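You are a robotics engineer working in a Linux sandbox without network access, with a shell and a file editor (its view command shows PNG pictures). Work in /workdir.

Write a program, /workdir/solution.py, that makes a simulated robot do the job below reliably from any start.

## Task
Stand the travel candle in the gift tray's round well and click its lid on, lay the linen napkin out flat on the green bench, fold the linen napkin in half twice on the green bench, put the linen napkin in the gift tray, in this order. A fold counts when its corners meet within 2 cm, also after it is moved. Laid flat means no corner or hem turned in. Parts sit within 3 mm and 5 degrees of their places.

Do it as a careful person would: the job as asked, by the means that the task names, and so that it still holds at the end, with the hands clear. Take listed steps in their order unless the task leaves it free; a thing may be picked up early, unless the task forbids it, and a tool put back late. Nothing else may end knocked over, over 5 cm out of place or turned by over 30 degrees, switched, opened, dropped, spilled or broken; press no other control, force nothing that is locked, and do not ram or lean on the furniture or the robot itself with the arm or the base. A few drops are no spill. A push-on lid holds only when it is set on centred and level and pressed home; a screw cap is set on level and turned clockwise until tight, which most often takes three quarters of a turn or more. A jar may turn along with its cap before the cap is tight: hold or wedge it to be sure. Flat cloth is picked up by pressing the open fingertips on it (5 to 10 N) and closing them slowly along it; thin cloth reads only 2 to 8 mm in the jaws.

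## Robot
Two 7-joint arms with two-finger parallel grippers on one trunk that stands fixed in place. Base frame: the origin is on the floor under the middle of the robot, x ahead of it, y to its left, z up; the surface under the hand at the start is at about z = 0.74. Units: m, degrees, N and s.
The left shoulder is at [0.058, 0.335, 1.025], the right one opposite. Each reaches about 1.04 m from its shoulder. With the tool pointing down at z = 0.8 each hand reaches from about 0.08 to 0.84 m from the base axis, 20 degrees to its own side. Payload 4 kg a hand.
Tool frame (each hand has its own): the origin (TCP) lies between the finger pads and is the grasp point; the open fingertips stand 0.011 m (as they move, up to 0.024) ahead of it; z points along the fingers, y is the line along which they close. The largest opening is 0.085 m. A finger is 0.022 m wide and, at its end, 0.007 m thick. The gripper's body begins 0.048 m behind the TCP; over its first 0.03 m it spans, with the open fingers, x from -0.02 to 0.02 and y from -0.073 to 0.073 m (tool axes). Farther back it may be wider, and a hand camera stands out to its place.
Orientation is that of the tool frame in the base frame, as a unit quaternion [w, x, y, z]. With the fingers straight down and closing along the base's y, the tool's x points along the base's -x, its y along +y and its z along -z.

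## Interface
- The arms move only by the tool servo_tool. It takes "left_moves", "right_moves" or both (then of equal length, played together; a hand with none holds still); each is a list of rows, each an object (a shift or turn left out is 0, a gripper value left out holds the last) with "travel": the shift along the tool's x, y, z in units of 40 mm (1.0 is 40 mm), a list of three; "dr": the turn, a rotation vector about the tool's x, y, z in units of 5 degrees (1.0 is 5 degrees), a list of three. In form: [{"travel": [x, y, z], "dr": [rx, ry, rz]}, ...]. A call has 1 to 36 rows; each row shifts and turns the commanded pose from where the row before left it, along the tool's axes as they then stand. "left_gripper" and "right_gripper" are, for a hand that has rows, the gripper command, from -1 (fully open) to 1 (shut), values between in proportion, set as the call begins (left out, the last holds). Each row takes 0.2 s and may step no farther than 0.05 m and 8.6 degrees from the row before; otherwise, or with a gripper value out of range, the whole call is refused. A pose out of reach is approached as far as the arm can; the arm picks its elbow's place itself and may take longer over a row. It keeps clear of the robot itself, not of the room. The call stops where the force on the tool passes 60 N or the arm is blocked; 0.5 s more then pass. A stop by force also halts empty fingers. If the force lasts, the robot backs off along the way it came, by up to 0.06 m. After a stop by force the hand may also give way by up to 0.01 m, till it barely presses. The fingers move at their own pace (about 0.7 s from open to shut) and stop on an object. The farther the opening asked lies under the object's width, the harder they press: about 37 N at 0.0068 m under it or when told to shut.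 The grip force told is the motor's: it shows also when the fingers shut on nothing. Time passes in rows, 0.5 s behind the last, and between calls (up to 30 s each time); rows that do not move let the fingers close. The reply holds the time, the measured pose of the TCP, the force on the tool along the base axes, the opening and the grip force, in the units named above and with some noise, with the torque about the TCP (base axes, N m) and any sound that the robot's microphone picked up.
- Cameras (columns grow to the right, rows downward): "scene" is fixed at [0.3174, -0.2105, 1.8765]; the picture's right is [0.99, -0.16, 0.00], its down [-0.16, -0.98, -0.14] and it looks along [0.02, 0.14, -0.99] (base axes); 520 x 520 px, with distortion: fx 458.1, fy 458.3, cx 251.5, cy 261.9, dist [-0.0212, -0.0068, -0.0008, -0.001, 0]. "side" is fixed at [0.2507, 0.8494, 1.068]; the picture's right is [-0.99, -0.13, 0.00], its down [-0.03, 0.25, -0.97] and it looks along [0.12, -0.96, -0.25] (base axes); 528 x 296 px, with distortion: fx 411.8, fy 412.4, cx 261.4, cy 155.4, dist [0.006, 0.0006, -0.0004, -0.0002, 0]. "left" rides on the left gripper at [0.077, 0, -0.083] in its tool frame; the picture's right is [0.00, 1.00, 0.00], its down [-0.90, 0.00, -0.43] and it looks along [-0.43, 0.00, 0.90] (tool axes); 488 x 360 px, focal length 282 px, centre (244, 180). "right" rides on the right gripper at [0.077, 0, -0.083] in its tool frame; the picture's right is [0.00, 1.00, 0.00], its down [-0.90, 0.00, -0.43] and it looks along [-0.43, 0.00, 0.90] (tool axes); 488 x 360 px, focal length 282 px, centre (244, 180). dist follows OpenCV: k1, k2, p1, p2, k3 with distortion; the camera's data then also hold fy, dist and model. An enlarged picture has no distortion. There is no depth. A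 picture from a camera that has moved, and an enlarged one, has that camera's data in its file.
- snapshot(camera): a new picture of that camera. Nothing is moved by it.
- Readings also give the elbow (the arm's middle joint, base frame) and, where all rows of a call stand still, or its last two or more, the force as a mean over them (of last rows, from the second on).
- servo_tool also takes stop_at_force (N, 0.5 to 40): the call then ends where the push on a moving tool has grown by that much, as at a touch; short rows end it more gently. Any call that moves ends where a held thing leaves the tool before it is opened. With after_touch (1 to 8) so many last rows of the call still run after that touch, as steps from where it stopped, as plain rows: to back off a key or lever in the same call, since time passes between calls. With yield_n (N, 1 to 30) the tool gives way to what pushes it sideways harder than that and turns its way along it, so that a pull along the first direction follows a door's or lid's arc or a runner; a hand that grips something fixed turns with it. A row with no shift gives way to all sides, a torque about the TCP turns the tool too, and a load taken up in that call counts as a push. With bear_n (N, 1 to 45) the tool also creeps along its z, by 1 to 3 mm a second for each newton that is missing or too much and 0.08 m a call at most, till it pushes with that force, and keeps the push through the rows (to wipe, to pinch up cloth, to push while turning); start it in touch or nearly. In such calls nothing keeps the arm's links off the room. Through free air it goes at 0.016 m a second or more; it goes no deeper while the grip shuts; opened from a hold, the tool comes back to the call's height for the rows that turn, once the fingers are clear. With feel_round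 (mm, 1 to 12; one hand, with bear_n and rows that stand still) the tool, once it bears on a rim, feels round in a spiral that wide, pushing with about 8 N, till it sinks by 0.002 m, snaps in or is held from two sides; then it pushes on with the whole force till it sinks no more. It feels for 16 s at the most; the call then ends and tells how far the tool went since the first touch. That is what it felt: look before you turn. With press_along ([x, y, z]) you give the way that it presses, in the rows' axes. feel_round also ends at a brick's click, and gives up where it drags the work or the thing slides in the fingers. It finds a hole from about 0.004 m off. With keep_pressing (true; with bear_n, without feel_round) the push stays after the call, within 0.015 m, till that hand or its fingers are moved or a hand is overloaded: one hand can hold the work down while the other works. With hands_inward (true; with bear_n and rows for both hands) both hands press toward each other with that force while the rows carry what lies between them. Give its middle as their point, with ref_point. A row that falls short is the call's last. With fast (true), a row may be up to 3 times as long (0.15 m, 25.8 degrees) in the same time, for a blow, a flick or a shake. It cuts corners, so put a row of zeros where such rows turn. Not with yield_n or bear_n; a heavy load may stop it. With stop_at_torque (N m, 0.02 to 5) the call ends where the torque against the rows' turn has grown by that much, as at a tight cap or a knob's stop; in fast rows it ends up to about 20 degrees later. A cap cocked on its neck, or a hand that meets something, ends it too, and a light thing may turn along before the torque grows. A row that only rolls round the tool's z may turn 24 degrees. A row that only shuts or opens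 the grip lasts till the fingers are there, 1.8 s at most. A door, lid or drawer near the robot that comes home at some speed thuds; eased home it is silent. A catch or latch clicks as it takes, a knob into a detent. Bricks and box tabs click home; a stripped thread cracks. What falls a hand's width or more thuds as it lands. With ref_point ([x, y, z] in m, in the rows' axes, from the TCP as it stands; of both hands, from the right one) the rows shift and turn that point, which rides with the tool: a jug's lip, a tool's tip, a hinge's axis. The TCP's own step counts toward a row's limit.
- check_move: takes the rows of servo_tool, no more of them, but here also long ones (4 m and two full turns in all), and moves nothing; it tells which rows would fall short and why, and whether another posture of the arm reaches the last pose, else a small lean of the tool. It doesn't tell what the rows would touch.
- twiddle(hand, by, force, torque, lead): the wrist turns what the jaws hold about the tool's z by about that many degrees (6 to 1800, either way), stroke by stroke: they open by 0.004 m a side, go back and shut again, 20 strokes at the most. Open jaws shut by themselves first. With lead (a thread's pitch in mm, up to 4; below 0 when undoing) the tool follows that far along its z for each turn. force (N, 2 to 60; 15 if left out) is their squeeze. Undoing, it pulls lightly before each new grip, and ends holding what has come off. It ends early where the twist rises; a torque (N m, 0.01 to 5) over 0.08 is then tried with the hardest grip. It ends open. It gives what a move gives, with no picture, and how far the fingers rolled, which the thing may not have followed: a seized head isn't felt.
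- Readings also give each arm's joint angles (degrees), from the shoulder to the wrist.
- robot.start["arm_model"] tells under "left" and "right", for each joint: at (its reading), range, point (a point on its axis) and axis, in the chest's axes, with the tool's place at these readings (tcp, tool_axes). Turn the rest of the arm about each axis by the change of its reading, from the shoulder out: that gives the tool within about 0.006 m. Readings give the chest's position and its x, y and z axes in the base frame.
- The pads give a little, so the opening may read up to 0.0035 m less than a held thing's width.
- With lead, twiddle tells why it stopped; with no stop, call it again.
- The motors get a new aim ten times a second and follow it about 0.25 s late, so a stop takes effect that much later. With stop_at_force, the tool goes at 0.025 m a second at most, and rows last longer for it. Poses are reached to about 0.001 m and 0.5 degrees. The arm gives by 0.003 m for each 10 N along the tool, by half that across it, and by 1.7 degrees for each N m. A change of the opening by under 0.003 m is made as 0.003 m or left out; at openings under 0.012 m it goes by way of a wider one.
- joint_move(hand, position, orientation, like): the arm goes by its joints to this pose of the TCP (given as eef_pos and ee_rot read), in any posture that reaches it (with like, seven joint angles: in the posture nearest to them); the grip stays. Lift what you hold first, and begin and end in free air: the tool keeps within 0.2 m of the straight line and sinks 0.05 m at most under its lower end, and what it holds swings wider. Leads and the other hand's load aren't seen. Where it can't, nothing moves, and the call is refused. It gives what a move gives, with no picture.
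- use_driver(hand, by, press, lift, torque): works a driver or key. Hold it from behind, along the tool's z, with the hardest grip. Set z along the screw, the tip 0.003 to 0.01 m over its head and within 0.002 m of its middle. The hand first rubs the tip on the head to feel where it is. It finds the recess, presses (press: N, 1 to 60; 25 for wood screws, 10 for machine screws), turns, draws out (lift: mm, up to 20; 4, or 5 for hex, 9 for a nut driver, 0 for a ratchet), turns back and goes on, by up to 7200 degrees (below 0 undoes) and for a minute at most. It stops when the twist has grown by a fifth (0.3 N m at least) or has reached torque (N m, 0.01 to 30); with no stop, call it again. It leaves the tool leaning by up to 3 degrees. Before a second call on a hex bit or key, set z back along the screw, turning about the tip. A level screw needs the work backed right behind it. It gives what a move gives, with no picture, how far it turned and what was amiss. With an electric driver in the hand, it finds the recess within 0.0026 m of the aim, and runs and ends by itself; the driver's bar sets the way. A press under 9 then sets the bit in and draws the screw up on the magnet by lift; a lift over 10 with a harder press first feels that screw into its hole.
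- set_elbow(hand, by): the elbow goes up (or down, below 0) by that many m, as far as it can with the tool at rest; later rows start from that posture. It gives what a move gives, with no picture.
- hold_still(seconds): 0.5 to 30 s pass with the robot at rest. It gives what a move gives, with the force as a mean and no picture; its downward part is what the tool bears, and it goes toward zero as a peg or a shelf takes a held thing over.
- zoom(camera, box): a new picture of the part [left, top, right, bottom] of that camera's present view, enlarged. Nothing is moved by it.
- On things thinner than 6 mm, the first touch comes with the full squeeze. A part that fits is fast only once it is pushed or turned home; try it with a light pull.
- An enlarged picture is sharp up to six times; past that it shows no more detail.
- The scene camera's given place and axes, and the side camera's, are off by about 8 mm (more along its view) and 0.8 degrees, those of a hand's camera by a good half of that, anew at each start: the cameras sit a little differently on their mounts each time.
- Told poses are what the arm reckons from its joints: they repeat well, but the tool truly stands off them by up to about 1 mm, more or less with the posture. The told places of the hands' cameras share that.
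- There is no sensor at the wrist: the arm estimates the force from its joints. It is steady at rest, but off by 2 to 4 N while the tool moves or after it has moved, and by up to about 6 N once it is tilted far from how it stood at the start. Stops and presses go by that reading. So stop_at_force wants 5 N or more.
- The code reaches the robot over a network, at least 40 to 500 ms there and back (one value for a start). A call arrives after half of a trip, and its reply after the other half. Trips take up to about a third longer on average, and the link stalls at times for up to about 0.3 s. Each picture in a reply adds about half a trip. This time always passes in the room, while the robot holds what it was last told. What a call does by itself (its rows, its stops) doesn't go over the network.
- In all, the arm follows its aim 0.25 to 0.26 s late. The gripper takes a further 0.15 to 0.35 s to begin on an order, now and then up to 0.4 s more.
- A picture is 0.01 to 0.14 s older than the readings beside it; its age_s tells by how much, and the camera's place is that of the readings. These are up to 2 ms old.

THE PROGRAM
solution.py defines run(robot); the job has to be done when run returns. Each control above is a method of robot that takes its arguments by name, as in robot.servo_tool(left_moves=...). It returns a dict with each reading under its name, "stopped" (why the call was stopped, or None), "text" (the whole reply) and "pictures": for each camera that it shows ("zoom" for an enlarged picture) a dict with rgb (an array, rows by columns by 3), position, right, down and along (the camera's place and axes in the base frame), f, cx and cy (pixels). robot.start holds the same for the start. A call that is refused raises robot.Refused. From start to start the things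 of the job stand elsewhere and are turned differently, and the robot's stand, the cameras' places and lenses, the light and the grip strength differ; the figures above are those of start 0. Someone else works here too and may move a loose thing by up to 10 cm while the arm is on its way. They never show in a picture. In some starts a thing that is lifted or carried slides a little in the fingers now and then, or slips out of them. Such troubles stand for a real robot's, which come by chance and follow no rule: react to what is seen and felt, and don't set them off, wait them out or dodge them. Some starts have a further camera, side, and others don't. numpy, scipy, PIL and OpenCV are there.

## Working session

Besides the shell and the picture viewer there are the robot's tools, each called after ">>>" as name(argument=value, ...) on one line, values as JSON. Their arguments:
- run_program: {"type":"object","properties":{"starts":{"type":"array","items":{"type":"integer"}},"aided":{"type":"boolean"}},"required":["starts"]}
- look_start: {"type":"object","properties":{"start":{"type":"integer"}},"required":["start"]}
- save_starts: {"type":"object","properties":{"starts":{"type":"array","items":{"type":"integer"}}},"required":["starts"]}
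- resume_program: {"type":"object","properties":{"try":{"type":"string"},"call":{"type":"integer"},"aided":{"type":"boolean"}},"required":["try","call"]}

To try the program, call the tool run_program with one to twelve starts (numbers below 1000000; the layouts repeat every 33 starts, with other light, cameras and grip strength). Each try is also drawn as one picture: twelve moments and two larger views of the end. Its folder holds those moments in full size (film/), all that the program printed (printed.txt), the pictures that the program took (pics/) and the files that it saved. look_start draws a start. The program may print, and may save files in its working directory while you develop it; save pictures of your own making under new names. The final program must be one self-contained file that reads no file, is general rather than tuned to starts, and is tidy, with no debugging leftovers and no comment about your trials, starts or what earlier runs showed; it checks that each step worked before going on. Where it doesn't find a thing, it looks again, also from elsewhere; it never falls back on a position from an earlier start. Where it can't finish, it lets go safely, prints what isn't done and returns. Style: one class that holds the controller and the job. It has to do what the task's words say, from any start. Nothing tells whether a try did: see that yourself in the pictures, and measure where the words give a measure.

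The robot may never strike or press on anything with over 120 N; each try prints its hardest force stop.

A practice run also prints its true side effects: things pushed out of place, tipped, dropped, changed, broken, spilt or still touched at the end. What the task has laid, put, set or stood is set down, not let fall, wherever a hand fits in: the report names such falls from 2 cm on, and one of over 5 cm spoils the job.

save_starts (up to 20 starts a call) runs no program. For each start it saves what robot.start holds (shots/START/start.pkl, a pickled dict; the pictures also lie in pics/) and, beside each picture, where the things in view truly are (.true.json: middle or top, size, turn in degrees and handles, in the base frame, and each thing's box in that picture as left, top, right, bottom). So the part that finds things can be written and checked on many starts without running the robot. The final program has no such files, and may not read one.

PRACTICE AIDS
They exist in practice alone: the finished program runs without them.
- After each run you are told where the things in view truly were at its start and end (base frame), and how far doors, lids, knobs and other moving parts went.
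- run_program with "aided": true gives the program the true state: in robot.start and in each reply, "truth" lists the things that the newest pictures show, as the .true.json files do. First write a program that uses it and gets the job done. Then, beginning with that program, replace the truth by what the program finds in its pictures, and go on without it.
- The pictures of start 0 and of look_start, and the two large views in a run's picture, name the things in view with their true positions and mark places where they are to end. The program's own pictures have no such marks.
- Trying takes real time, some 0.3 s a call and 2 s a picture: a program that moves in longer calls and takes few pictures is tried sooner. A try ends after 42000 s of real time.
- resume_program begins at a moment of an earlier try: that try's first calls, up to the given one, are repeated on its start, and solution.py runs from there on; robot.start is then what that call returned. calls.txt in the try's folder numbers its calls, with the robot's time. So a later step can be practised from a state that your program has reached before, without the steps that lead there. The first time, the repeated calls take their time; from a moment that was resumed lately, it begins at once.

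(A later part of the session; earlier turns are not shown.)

View /workdir/v/scenes0.png

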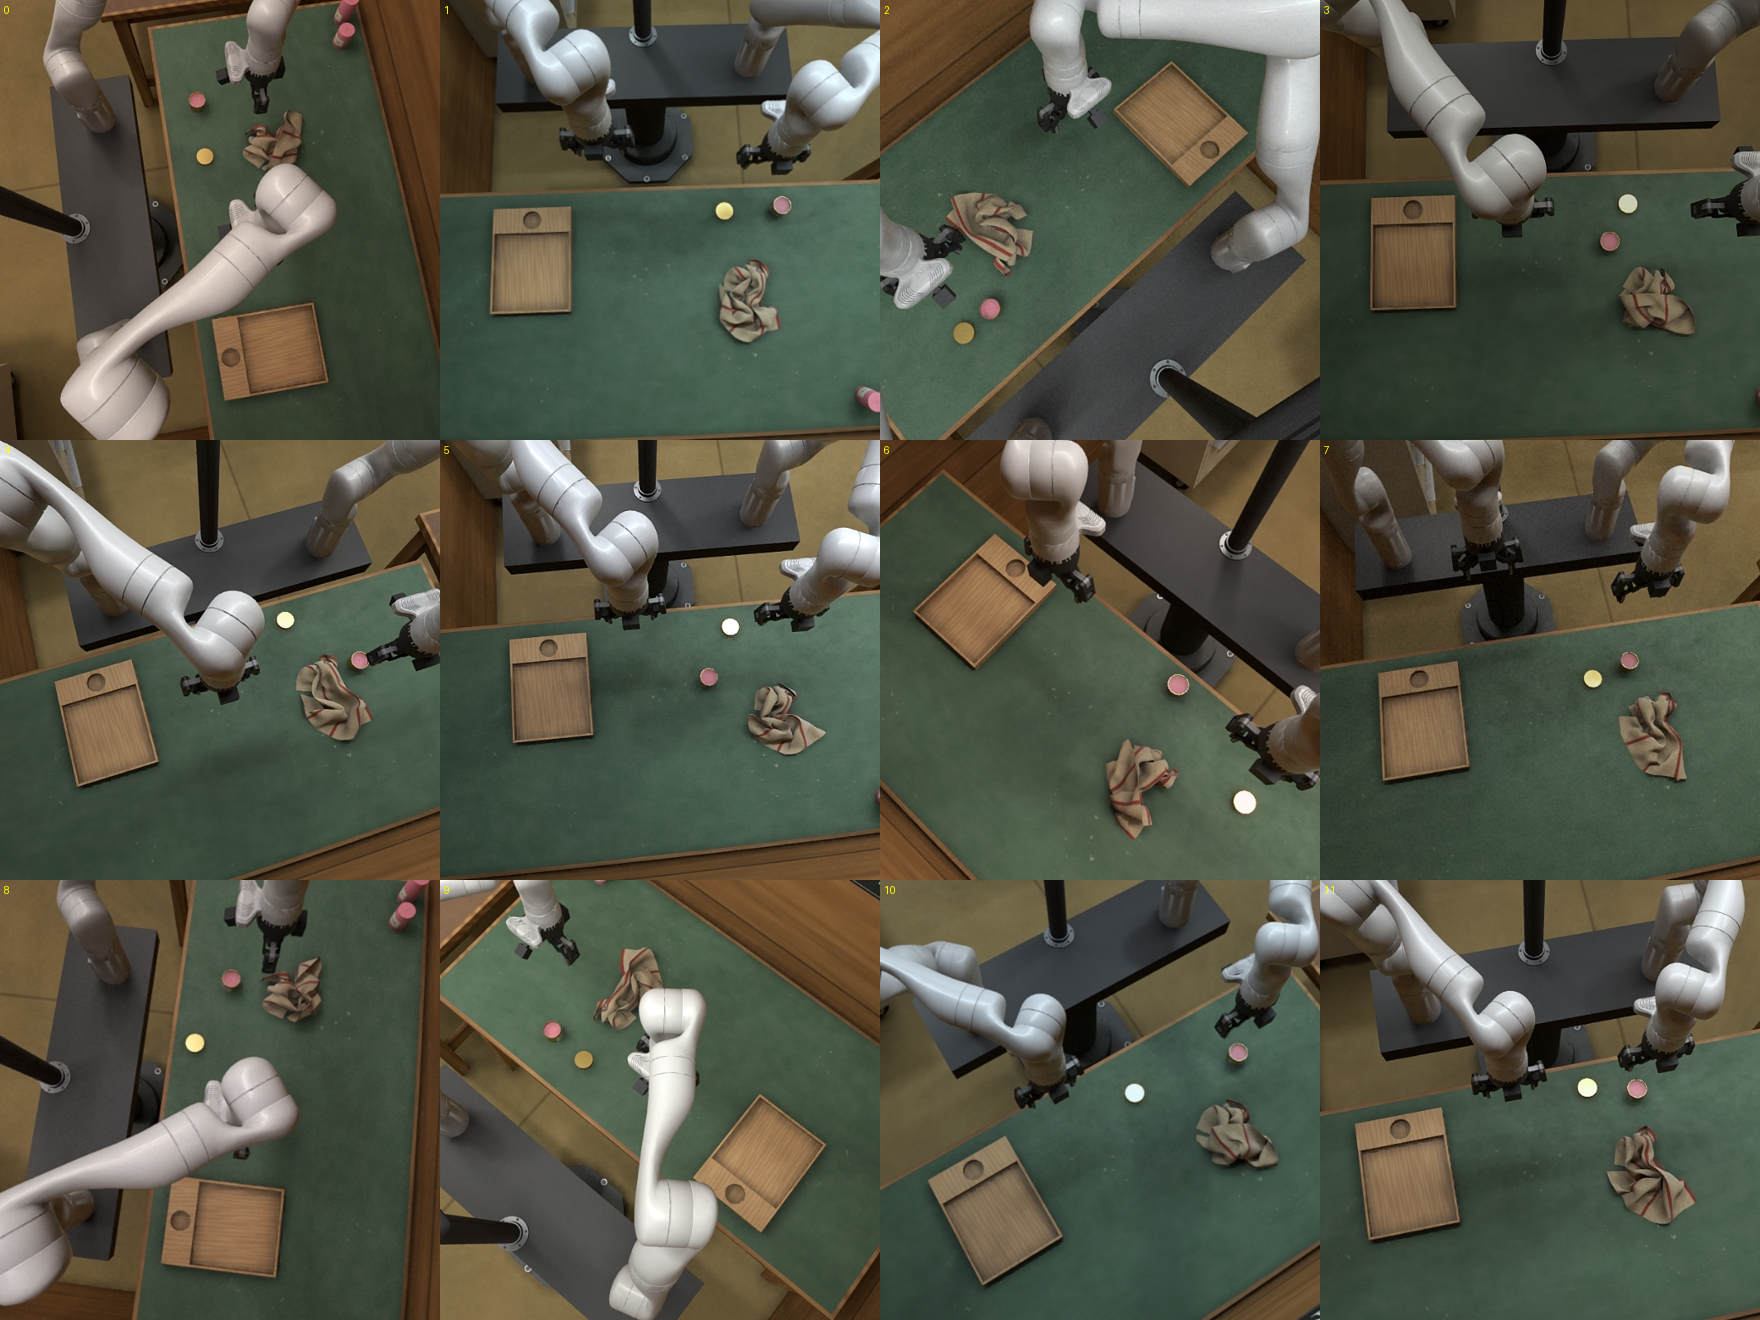

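View /workdir/v/scenes1.png

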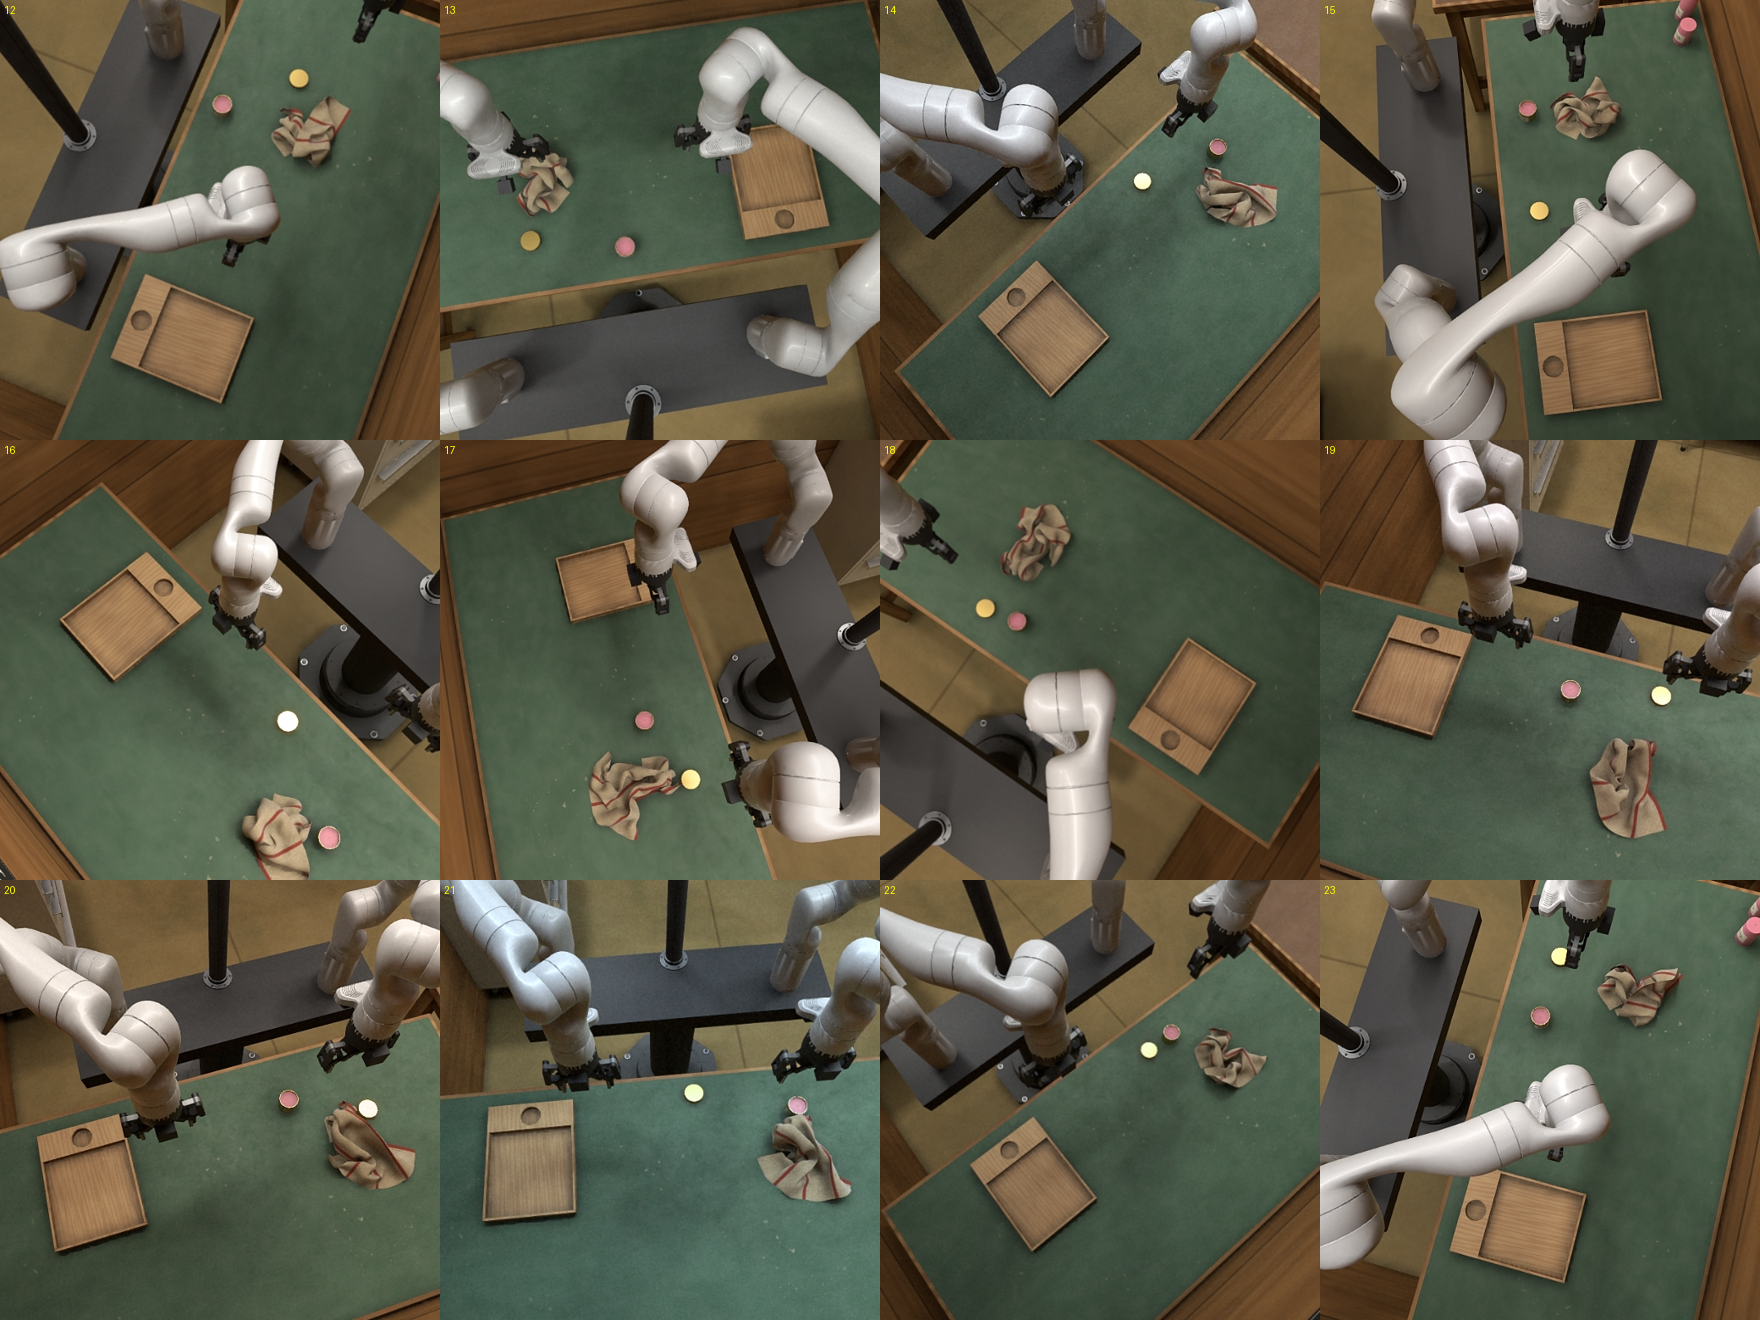

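View /workdir/v/scenes2.png

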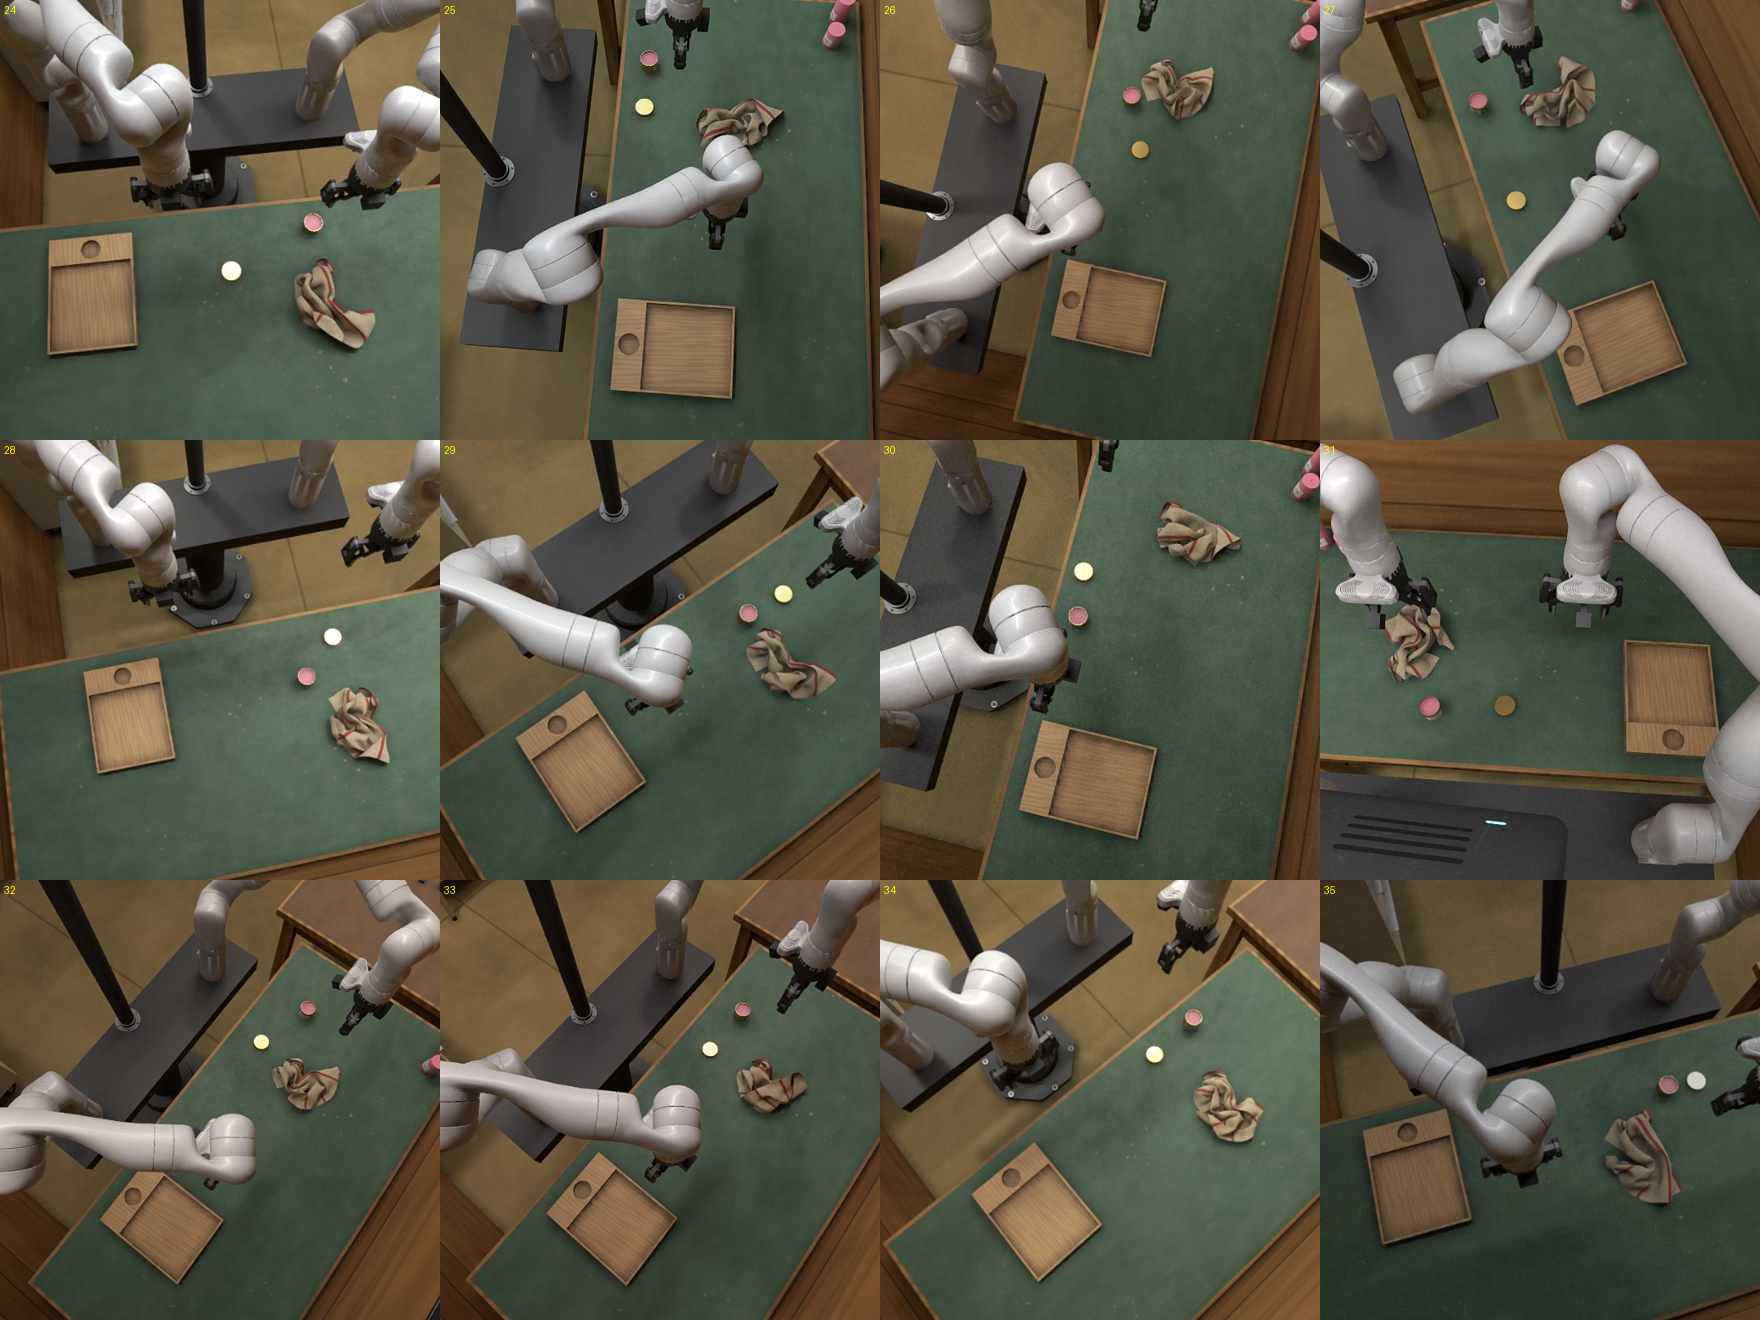

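```bash
cd /workdir; python3 -c "
import json,pickle,glob
names={}
for s in range(40):
    T={}
    for f in glob.glob(f'shots/{s}/pics/*.true.json'):
        for o in json.load(open(f))['things']:
            k=o['name']+('_top' if 'top' in o else '')
            T[k]=o
            names.setdefault(k,set()).add(str(o.get('size')))
    b=T['green bench_top']['top']
    def rel(k):
        if k not in T: return None
        c=T[k].get('centre') or T[k]['top']
        return [round(c[0]-b[0],3),round(c[1]-b[1],3)]
    print(s,b[:2],T['green bench_top']['yaw'],'c',rel('travel candle'),'l',rel('travel candle lid'),'n',rel('linen napkin'),'t',rel('gift tray_top'),T['gift tray_top']['yaw'],[(k,rel(k)) for k in T if k.split('_')[0] not in('travel candle','travel candle lid','linen napkin','gift tray','green bench')])
print(names)
"
```

```text
0 [0.594, -0.1] -90.0 c [-0.231, 0.426] l [-0.235, 0.256] n [-0.02, 0.255] t [-0.112, -0.335] -90.0 []
1 [0.794, 0.0] -90.0 c [-0.272, 0.379] l [-0.267, 0.218] n [-0.016, 0.262] t [-0.112, -0.335] -90.0 []
2 [0.544, -0.15] -90.0 c [-0.191, 0.36] l [-0.189, 0.449] n [-0.045, 0.231] t [-0.112, -0.335] -90.0 []
3 [0.644, -0.05] -90.0 c [-0.155, 0.179] l [-0.256, 0.238] n [0.004, 0.283] t [-0.112, -0.335] -90.0 []
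4 [0.544, -0.1] -90.0 c [-0.098, 0.39] l [-0.279, 0.237] n [-0.034, 0.281] t [-0.112, -0.335] -90.0 []
5 [0.694, 0.0] -90.0 c [-0.126, 0.113] l [-0.272, 0.201] n [0.003, 0.3] t [-0.112, -0.335] -90.0 []
6 [0.644, -0.05] -90.0 c [-0.288, 0.175] l [-0.182, 0.46] n [-0.057, 0.247] t [-0.112, -0.335] -90.0 []
7 [0.744, 0.05] -90.0 c [-0.21, 0.253] l [-0.182, 0.146] n [-0.018, 0.28] t [-0.112, -0.335] -90.0 []
8 [0.594, 0.0] -90.0 c [-0.201, 0.324] l [-0.279, 0.14] n [-0.019, 0.312] t [-0.112, -0.335] -90.0 []
9 [0.644, -0.05] -90.0 c [-0.221, 0.332] l [-0.226, 0.215] n [0.002, 0.245] t [-0.112, -0.335] -90.0 []
10 [0.694, -0.2] -90.0 c [-0.168, 0.417] l [-0.221, 0.126] n [0.01, 0.279] t [-0.112, -0.335] -90.0 []
11 [0.644, -0.1] -90.0 c [-0.237, 0.275] l [-0.274, 0.156] n [-0.032, 0.248] t [-0.112, -0.335] -90.0 []
12 [0.544, -0.05] -90.0 c [-0.276, 0.26] l [-0.115, 0.415] n [-0.04, 0.273] t [-0.112, -0.335] -90.0 [('short pink pillar candle', [0.258, 0.567])]
13 [0.594, -0.1] -90.0 c [-0.262, 0.085] l [-0.204, 0.328] n [-0.042, 0.279] t [-0.112, -0.335] -90.0 []
14 [0.744, -0.05] -90.0 c [-0.157, 0.392] l [-0.245, 0.163] n [-0.029, 0.308] t [-0.112, -0.335] -90.0 []
15 [0.594, -0.2] -90.0 c [-0.24, 0.372] l [-0.242, 0.075] n [-0.071, 0.35] t [-0.112, -0.335] -90.0 []
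16 [0.744, -0.15] -90.0 c [-0.122, 0.397] l [-0.249, 0.14] n [-0.043, 0.312] t [-0.112, -0.335] -90.0 []
17 [0.744, -0.05] -90.0 c [-0.13, 0.123] l [-0.208, 0.307] n [-0.063, 0.284] t [-0.112, -0.335] -90.0 []
18 [0.744, -0.05] -90.0 c [-0.224, 0.183] l [-0.242, 0.283] n [-0.022, 0.272] t [-0.112, -0.335] -90.0 []
19 [0.694, -0.1] -90.0 c [-0.206, 0.076] l [-0.266, 0.308] n [-0.037, 0.257] t [-0.112, -0.335] -90.0 []
20 [0.594, -0.15] -90.0 c [-0.199, 0.207] l [-0.121, 0.409] n [-0.042, 0.338] t [-0.112, -0.335] -90.0 []
21 [0.694, -0.1] -90.0 c [-0.21, 0.359] l [-0.284, 0.1] n [-0.095, 0.344] t [-0.112, -0.335] -90.0 []
22 [0.694, 0.0] -90.0 c [-0.237, 0.263] l [-0.242, 0.182] n [-0.072, 0.34] t [-0.112, -0.335] -90.0 []
23 [0.644, 0.0] -90.0 c [-0.229, 0.19] l [-0.221, 0.377] n [0.0, 0.326] t [-0.112, -0.335] -90.0 []
24 [0.694, 0.0] -90.0 c [-0.262, 0.262] l [-0.162, 0.031] n [-0.055, 0.254] t [-0.112, -0.335] -90.0 []
25 [0.594, -0.1] -90.0 c [-0.265, 0.455] l [-0.268, 0.318] n [-0.016, 0.275] t [-0.112, -0.335] -90.0 []
26 [0.644, 0.15] -90.0 c [-0.209, 0.285] l [-0.15, 0.139] n [-0.084, 0.343] t [-0.112, -0.335] -90.0 []
27 [0.644, -0.05] -90.0 c [-0.268, 0.395] l [-0.259, 0.097] n [-0.049, 0.336] t [-0.112, -0.335] -90.0 []
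28 [0.794, 0.0] -90.0 c [-0.149, 0.188] l [-0.253, 0.301] n [0.008, 0.305] t [-0.112, -0.335] -90.0 []
29 [0.644, -0.15] -90.0 c [-0.204, 0.268] l [-0.195, 0.395] n [-0.035, 0.262] t [-0.112, -0.335] -90.0 []
30 [0.694, 0.0] -90.0 c [-0.269, 0.055] l [-0.287, 0.188] n [-0.03, 0.359] t [-0.112, -0.335] -90.0 []
31 [0.544, -0.05] -90.0 c [-0.215, 0.249] l [-0.192, 0.071] n [-0.036, 0.319] t [-0.112, -0.335] -90.0 []
32 [0.594, -0.1] -90.0 c [-0.179, 0.489] l [-0.237, 0.307] n [-0.049, 0.267] t [-0.112, -0.335] -90.0 [('short pink pillar candle', [0.258, 0.567])]
33 [0.594, -0.1] -90.0 c [-0.231, 0.426] l [-0.235, 0.256] n [-0.02, 0.255] t [-0.112, -0.335] -90.0 []
34 [0.794, 0.0] -90.0 c [-0.272, 0.379] l [-0.267, 0.218] n [-0.016, 0.262] t [-0.112, -0.335] -90.0 []
35 [0.544, -0.15] -90.0 c [-0.191, 0.36] l [-0.189, 0.449] n [-0.045, 0.231] t [-0.112, -0.335] -90.0 []
36 [0.644, -0.05] -90.0 c [-0.155, 0.179] l [-0.256, 0.238] n [0.004, 0.283] t [-0.112, -0.335] -90.0 []
37 [0.544, -0.1] -90.0 c [-0.098, 0.39] l [-0.279, 0.237] n [-0.034, 0.281] t [-0.112, -0.335] -90.0 []
38 [0.694, 0.0] -90.0 c [-0.126, 0.113] l [-0.272, 0.201] n [0.003, 0.3] t [-0.112, -0.335] -90.0 []
39 [0.644, -0.05] -90.0 c [-0.288, 0.175] l [-0.182, 0.46] n [-0.057, 0.247] t [-0.112, -0.335] -90.0 []
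{'travel candle': {'[0.049, 0.049, 0.04]'}, 'travel candle lid': {'[0.054, 0.054, 0.012]'}, 'linen napkin': {'None'}, 'green bench_top': {'[1.42, 0.68]'}, 'gift tray_top': {'[0.21, 0.216]'}, 'gift tray': {'[0.222, 0.294, 0.024]'}, 'short pink pillar candle': {'[0.048, 0.048, 0.07]'}}
```

```bash
cd /workdir; mkdir -p src; cat > src/base0.py <<'EOF'
import time, math
import numpy as np
import cv2
from scipy.spatial.transform import Rotation as Rot

def down(yaw=0.0):
    return Rot.from_euler('z', yaw, degrees=True).as_matrix() @ np.diag([-1.0, 1.0, -1.0])

class B:
    def __init__(s, robot):
        s.r = robot; s.last = robot.start
        s.cmd = {h: s.pose(h) for h in ('left', 'right')}
    def pose(s, h):
        q = s.last[h + '_ee_rot']
        return np.array(s.last[h + '_eef_pos']), Rot.from_quat([q[1], q[2], q[3], q[0]]).as_matrix()
    def rows(s, h, path):
        p, R = s.cmd[h]; out = []
        for q, Q in path:
            out.append({'travel': list(map(float, R.T @ (q - p) / 0.04)), 'dr': list(map(float, Rot.from_matrix(R.T @ Q).as_rotvec(degrees=True) / 5))})
            p, R = q, Q
        return out
    def go(s, step=0.045, grip=None, n=None, **kw):
        T = {h: kw.pop(h) for h in ('left', 'right') if h in kw}
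        N = 1
        for h, (q, Q) in T.items():
            p, R = s.cmd[h]
            N = max(N, math.ceil(np.linalg.norm(np.array(q) - p) / step), math.ceil(np.degrees(Rot.from_matrix(R.T @ Q).magnitude()) / 8))
        N = n or N
        for h, (q, Q) in T.items():
            p, R = s.cmd[h]; w = Rot.from_matrix(R.T @ Q).as_rotvec()
            path = [(p + (np.array(q) - p) * k / N, R @ Rot.from_rotvec(w * k / N).as_matrix()) for k in range(1, N + 1)]
            kw[h + '_moves'] = s.rows(h, path); s.cmd[h] = path[-1]
            if grip is not None: kw[h + '_gripper'] = grip
        t = time.time()
        s.last = s.r.servo_tool(**kw)
        print('go', N, 'real', round(time.time() - t, 2), 't', s.last['time_s'], s.last['stopped'], list(s.last['pictures']), {h: (s.last[h + '_eef_pos'], s.last[h + '_wrist_force'], s.last[h + '_width']) for h in T})
        if s.last['stopped']:
            s.cmd = {h: s.pose(h) for h in ('left', 'right')}
        return s.last
EOF
cat src/base0.py > solution.py; cat >> solution.py <<'EOF'

def run(robot):
    b = B(robot)
    print(robot.start.get('truth'))
    print([a for a in dir(robot) if not a.startswith('_')])
    r = b.go(left=([0.40, 0.24, 0.93], down()), right=([0.40, -0.435, 0.95], down()))
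    print(r['text']); print(r.get('truth'))
    for c in ('left', 'right', 'scene'):
        t = time.time(); r = robot.snapshot(camera=c); print(c, time.time() - t, r['text'], list(r))
    print(r.get('truth'))
    r = b.go(left=([0.36, 0.326, 0.86], down()), right=([0.338, -0.435, 0.86], down()))
    for c in ('left', 'right'):
        r = robot.snapshot(camera=c)
        t = time.time(); r = robot.zoom(camera=c, box=[164, 100, 324, 260]); print(time.time() - t, r['text'], {k: (v if k != 'rgb' else v.shape) for k, v in r['pictures']['zoom'].items()})
    r = b.go(left=([0.36, 0.156, 0.86], down()))
    r = robot.zoom(camera='left', box=[164, 100, 324, 260])
    r = b.go(left=([0.55, 0.156, 0.95], down()))
    r = robot.zoom(camera='left', box=[94, 0, 394, 240])
    r = b.go(left=([0.35, 0.5, 1.0], down()), right=([0.35, -0.5, 1.0], down()))
    r = robot.zoom(camera='scene', box=[270, 110, 380, 220])
    print({k: (v if k != 'rgb' else v.shape) for k, v in r['pictures']['zoom'].items()})
    r = robot.check_move(left_moves=[{'travel': [-15, 0, 0]}])
    print(r)
EOF
```

```text
(no output)
```

>>> run_program(starts=[0], aided=true)

```text
start 0: the program ran to its end; ended at 14 s after 16 calls; force stops 0; side effects: none; picture: runs/003_start0/film.png
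truly, at the start (base frame, m): travel candle middle [0.363, 0.326, 0.76], turned 180.0 degrees; travel candle lid middle [0.359, 0.156, 0.746], turned 144.0 degrees; linen napkin middle [0.574, 0.155, 0.767], its own corners [[0.489, 0.206, 0.744], [0.516, 0.095, 0.741], [0.524, 0.097, 0.741], [0.669, 0.235, 0.741]], 20% lying open; green bench top [0.594, -0.1, 0.74], turned -90.0 degrees; gift tray top [0.482, -0.435, 0.745], turned -90.0 degrees
truly, at the end (base frame, m): travel candle middle [0.363, 0.326, 0.76], turned 180.0 degrees; travel candle lid middle [0.359, 0.156, 0.746], turned 144.0 degrees; linen napkin middle [0.574, 0.155, 0.767], its own corners [[0.489, 0.206, 0.744], [0.516, 0.095, 0.741], [0.524, 0.097, 0.741], [0.669, 0.235, 0.741]], 20% lying open; green bench top [0.594, -0.1, 0.74], turned -90.0 degrees; gift tray top [0.482, -0.435, 0.745], turned -90.0 degrees; gift tray middle [0.449, -0.435, 0.752], turned -90.0 degrees
831, 0.3256, 0.9428]), 'right': array([ 1.1e-03,  1.0e+00, -1.0e-04]), 'down': array([ 9.030e-01, -8.000e-04,  4.295e-01]), 'along': array([ 4.295e-01, -6.000e-04, -9.030e-01]), 'f': 634.7, 'cx': 244.0, 'cy': 180.0, 'age_s': 0.045, 'rgb': (360, 488, 3)}
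1.033235788345337 2.25 times; it has an f, cx and cy of its own {'position': array([ 0.2603, -0.4358,  0.9438]), 'right': array([8.e-04, 1.e+00, 4.e-04]), 'down': array([ 9.027e-01, -9.000e-04,  4.303e-01]), 'along': array([ 0.4303, -0.    , -0.9027]), 'f': 634.7, 'cx': 244.0, 'cy': 180.0, 'age_s': 0.037, 'rgb': (360, 488, 3)}
go 4 real 4.2 t 7.7 None [] {'left': ([0.3599, 0.1559, 0.86], [-0.5, 0.9, 0.1], 0.0853)}
go 5 real 4.3 t 9.6 None [] {'left': ([0.5502, 0.156, 0.9501], [-1.2, 0.6, 0.6], 0.0853)}
go 9 real 8.29 t 13.2 None [] {'left': ([0.3508, 0.5003, 1.0009], [-0.7, 0.7, 0.3], 0.0853), 'right': ([0.349, -0.5003, 1.0009], [1.1, 0.7, 1.7], 0.0853)}
{'position': array([ 0.3174, -0.2105,  1.8765]), 'right': array([ 0.9871, -0.16  ,  0.    ]), 'down': array([-0.1584, -0.977 , -0.1427]), 'along': array([ 0.0228,  0.1409, -0.9898]), 'f': 2153.1, 'cx': -87.1, 'cy': 716.6, 'age_s': 0.057, 'rgb': (520, 520, 3)}
{'stopped': None, 'text': 'left hand would fall short: row 1 (row 1: joint 6, 7 at its end (1 is at the shoulder); short by 0.262 m and 0.0 degrees; no clear posture reaches the last pose from here)', 'left hand would fall short': 'row 1 (row 1: joint 6, 7 at its end (1 is at the shoulder); short by 0.262 m and 0.0 degrees; no clear posture reaches the last pose from here)', 'truth': [{'name': 'travel candle', 'centre': [0.363, 0.326, 0.76], 'size': [0.049, 0.049, 0.04], 'yaw': 180.0, 'tilt': 0, 'foot_top_z': [0.74, 0.78]}, {'name': 'travel candle lid', 'centre': [0.359, 0.156, 0.746], 'size': [0.054, 0.054, 0.012], 'yaw': 144.0, 'tilt': 0, 'foot_top_z': [0.74, 0.752]}, {'name': 'linen napkin', 'centre': [0.574, 0.155, 0.767], 'corners': [[0.483, 0.133, 0.741], [0.624, 0.09, 0.76], [0.678, 0.235, 0.754], [0.489, 0.206, 0.744]], 'top_z': 0.818, 'own_corners': [[0.489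, 0.206, 0.744], [0.516, 0.095, 0.741], [0.524, 0.097, 0.741], [0.669, 0.235, 0.741]], 'lies_open': 0.2}, {'name': 'green bench', 'top': [0.594, -0.1, 0.74], 'size': [1.42, 0.68], 'yaw': -90.0}, {'name': 'gift tray', 'top': [0.482, -0.435, 0.745], 'size': [0.21, 0.216], 'yaw': -90.0}, {'name': 'gift tray', 'centre': [0.449, -0.435, 0.752], 'size': [0.222, 0.294, 0.024], 'yaw': -90.0, 'tilt': 0, 'foot_top_z': [0.74, 0.764]}], 'pictures': {}}
```

```bash
cd /workdir; ls runs runs/003_start0 runs/003_start0/*/; cut -c1-420 runs/003_start0/printed.txt; cat runs/003_start0/calls.txt | cut -c1-200
```

```text
runs:
003_start0

runs/003_start0:
calls.txt
film
film.png
pics
printed.txt
solution.py

runs/003_start0/film/:
00_0s.png
01_0s.png
02_3s.png
03_3s.png
04_3s.png
05_3s.png
06_10s.png
07_10s.png
08_10s.png
09_10s.png
10_14s.png
11_14s.png

runs/003_start0/pics/:
000_left.json
000_left.png
000_right.json
000_right.png
000_scene.json
000_scene.png
000_side.json
000_side.png
002_left.json
002_left.png
003_right.json
003_right.png
004_scene.json
004_scene.png
006_left.json
006_left.png
007_zoom.json
007_zoom.png
008_right.json
008_right.png
009_zoom.json
009_zoom.png
011_zoom.json
011_zoom.png
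014_zoom.json
014_zoom.png
016_zoom.json
016_zoom.png
[{'name': 'travel candle', 'centre': [0.363, 0.326, 0.76], 'size': [0.049, 0.049, 0.04], 'yaw': 180.0, 'tilt': 0, 'foot_top_z': [0.74, 0.78]}, {'name': 'travel candle lid', 'centre': [0.359, 0.156, 0.746], 'size': [0.054, 0.054, 0.012], 'yaw': 144.0, 'tilt': 0, 'foot_top_z': [0.74, 0.752]}, {'name': 'linen napkin', 'centre': [0.574, 0.155, 0.767], 'corners': [[0.483, 0.133, 0.741], [0.624, 0.09, 0.76], [0.678, 0.235,
['Refused', 'start']
go 8 real 4.87 t 2.4 None [] {'left': ([0.4, 0.2402, 0.9299], [-1.0, 0.7, 0.4], 0.0853), 'right': ([0.3996, -0.4352, 0.9501], [0.5, 2.1, 0.2], 0.0853)}
time_s: 2.4
left_eef_pos: [0.4, 0.2402, 0.9299]
left_ee_rot: [0.0, 0.0, 1.0, 0.001]
left_wrist_force: [-1.0, 0.7, 0.4]
left_moment: [-0.04, -0.05, 0.01]
left_width: 0.0853
left_grasp_force: 0.1
left_joint angles: [-26.2, 23.0, -53.8, 112.3, 22.5, 55.8, 141.5]
left_elbow: [0.1998, 0.4068, 1.414]
right_eef_pos: [0.3996, -0.4352, 0.9501]
right_ee_rot: [0.0, 0.0, 1.0, 0.003]
right_wrist_force: [0.5, 2.1, 0.2]
right_moment: [-0.16, 0.18, 0.13]
right_width: 0.0853
right_grasp_force: 0.0
right_joint angles: [-59.9, 21.8, -55.6, 109.5, 20.5, 59.4, 175.6]
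right_elbow: [0.1288, -0.4651, 1.4171]
left joints allow a turn about the tool's z of: [90.0, -350.0]
right joints allow a turn about the tool's z of: [360.0, -50.0]
chest position: [0.0, -0.0001, 1.0248]
chest axes: [[1.0, 0.0, 0.0], [0.0, 1.0, 0.0], [0.0, 0.0, 1.0]]
[{'name': 'travel candle', 'centre': [0.363, 0.326, 0.76], 'size': [0.049, 0.049, 0.04], 'yaw': 180.0, 'tilt': 0, 'foot_top_z': [0.74, 0.78]}, {'name': 'travel candle lid', 'centre': [0.359, 0.156, 0.746], 'size': [0.054, 0.054, 0.012], 'yaw': 144.0, 'tilt': 0, 'foot_top_z': [0.74, 0.752]}, {'name': 'linen napkin', 'centre': [0.574, 0.155, 0.767], 'corners': [[0.483, 0.133, 0.741], [0.624, 0.09, 0.76], [0.678, 0.235,
left 0.9782578945159912 taken ['stopped', 'text', 'taken', 'truth', 'pictures']
right 1.289487600326538 taken ['stopped', 'text', 'taken', 'truth', 'pictures']
scene 1.6493158340454102 taken ['stopped', 'text', 'taken', 'truth', 'pictures']
[{'name': 'travel candle', 'centre': [0.363, 0.326, 0.76], 'size': [0.049, 0.049, 0.04], 'yaw': 180.0, 'tilt': 0, 'foot_top_z': [0.74, 0.78]}, {'name': 'travel candle lid', 'centre': [0.359, 0.156, 0.746], 'size': [0.054, 0.054, 0.012], 'yaw': 144.0, 'tilt': 0, 'foot_top_z': [0.74, 0.752]}, {'name': 'linen napkin', 'centre': [0.574, 0.155, 0.767], 'corners': [[0.483, 0.133, 0.741], [0.624, 0.09, 0.76], [0.678, 0.235,
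go 3 real 4.06 t 5.2 None [] {'left': ([0.3602, 0.3257, 0.8605], [-0.3, 0.2, 0.8], 0.0853), 'right': ([0.3378, -0.4353, 0.8602], [-0.3, 2.4, 2.5], 0.0853)}
1.1778175830841064 2.25 times; it has an f, cx and cy of its own {'position': array([0.2831, 0.3256, 0.9428]), 'right': array([ 1.1e-03,  1.0e+00, -1.0e-04]), 'down': array([ 9.030e-01, -8.000e-04,  4.295e-01]), 'along': array([ 4.295e-01, -6.000e-04, -9.030e-01]), 'f': 634.7, 'cx': 244.0, 'cy': 180.0, 'age_s': 0.045, 'rgb': (360, 488, 3)}
1.033235788345337 2.25 times; it has an f, cx and cy of its own {'position': array([ 0.2603, -0.4358,  0.9438]), 'right': array([8.e-04, 1.e+00, 4.e-04]), 'down': array([ 9.027e-01, -9.000e-04,  4.303e-01]), 'along': array([ 0.4303, -0.    , -0.9027]), 'f': 634.7, 'cx': 244.0, 'cy': 180.0, 'age_s': 0.037, 'rgb': (360, 488, 3)}
go 4 real 4.2 t 7.7 None [] {'left': ([0.3599, 0.1559, 0.86], [-0.5, 0.9, 0.1], 0.0853)}
go 5 real 4.3 t 9.6 None [] {'left': ([0.5502, 0.156, 0.9501], [-1.2, 0.6, 0.6], 0.0853)}
go 9 real 8.29 t 13.2 None [] {'left': ([0.3508, 0.5003, 1.0009], [-0.7, 0.7, 0.3], 0.0853), 'right': ([0.349, -0.5003, 1.0009], [1.1, 0.7, 1.7], 0.0853)}
{'position': array([ 0.3174, -0.2105,  1.8765]), 'right': array([ 0.9871, -0.16  ,  0.    ]), 'down': array([-0.1584, -0.977 , -0.1427]), 'along': array([ 0.0228,  0.1409, -0.9898]), 'f': 2153.1, 'cx': -87.1, 'cy': 716.6, 'age_s': 0.057, 'rgb': (520, 520, 3)}
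{'stopped': None, 'text': 'left hand would fall short: row 1 (row 1: joint 6, 7 at its end (1 is at the shoulder); short by 0.262 m and 0.0 degrees; no clear posture reaches the last pose from here)', 'left hand would fall short': 'row 1 (row 1: joint 6, 7 at its end (1 is at the shoulder); short by 0.262 m and 0.0 degrees; no clear posture reaches the last pose from here)', 'truth': [{'name': 'travel candle', 'centr
1 2.4 s servo_tool
2 2.6 s snapshot
3 2.8 s snapshot
4 3.1 s snapshot
5 5.2 s servo_tool
6 5.3 s snapshot
7 5.5 s zoom
8 5.8 s snapshot
9 6.0 s zoom
10 7.7 s servo_tool
11 7.8 s zoom
12 9.6 s servo_tool
13 9.8 s zoom
14 13.2 s servo_tool
15 13.4 s zoom
16 13.6 s check_move
```

```bash
cd /workdir; cat > mont.py <<'EOF'
import sys
from PIL import Image, ImageDraw
def mont(files, out, cols=3, w=488):
    ims=[]
    for f in files:
        im=Image.open(f).convert('RGB'); im=im.resize((w,round(im.height*w/im.width)), Image.LANCZOS)
        ImageDraw.Draw(im).text((4,4),'/'.join(f.split('/')[-3::2])[-48:],fill=(255,255,0)); ims.append(im)
    rows=[ims[i:i+cols] for i in range(0,len(ims),cols)]
    W=Image.new('RGB',(w*min(cols,len(ims)),sum(max(i.height for i in r) for r in rows)))
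    y=0
    for r in rows:
        for k,im in enumerate(r): W.paste(im,(k*w,y))
        y+=max(i.height for i in r)
    W.save(out)
if __name__=='__main__':
    mont(sys.argv[4:],sys.argv[1],int(sys.argv[2]),int(sys.argv[3]))
EOF
python3 mont.py v/m.png 3 520 runs/003_start0/pics/0{02,03,06,07,08,09,11,14,16}*.png
```

```text
(no output)
```

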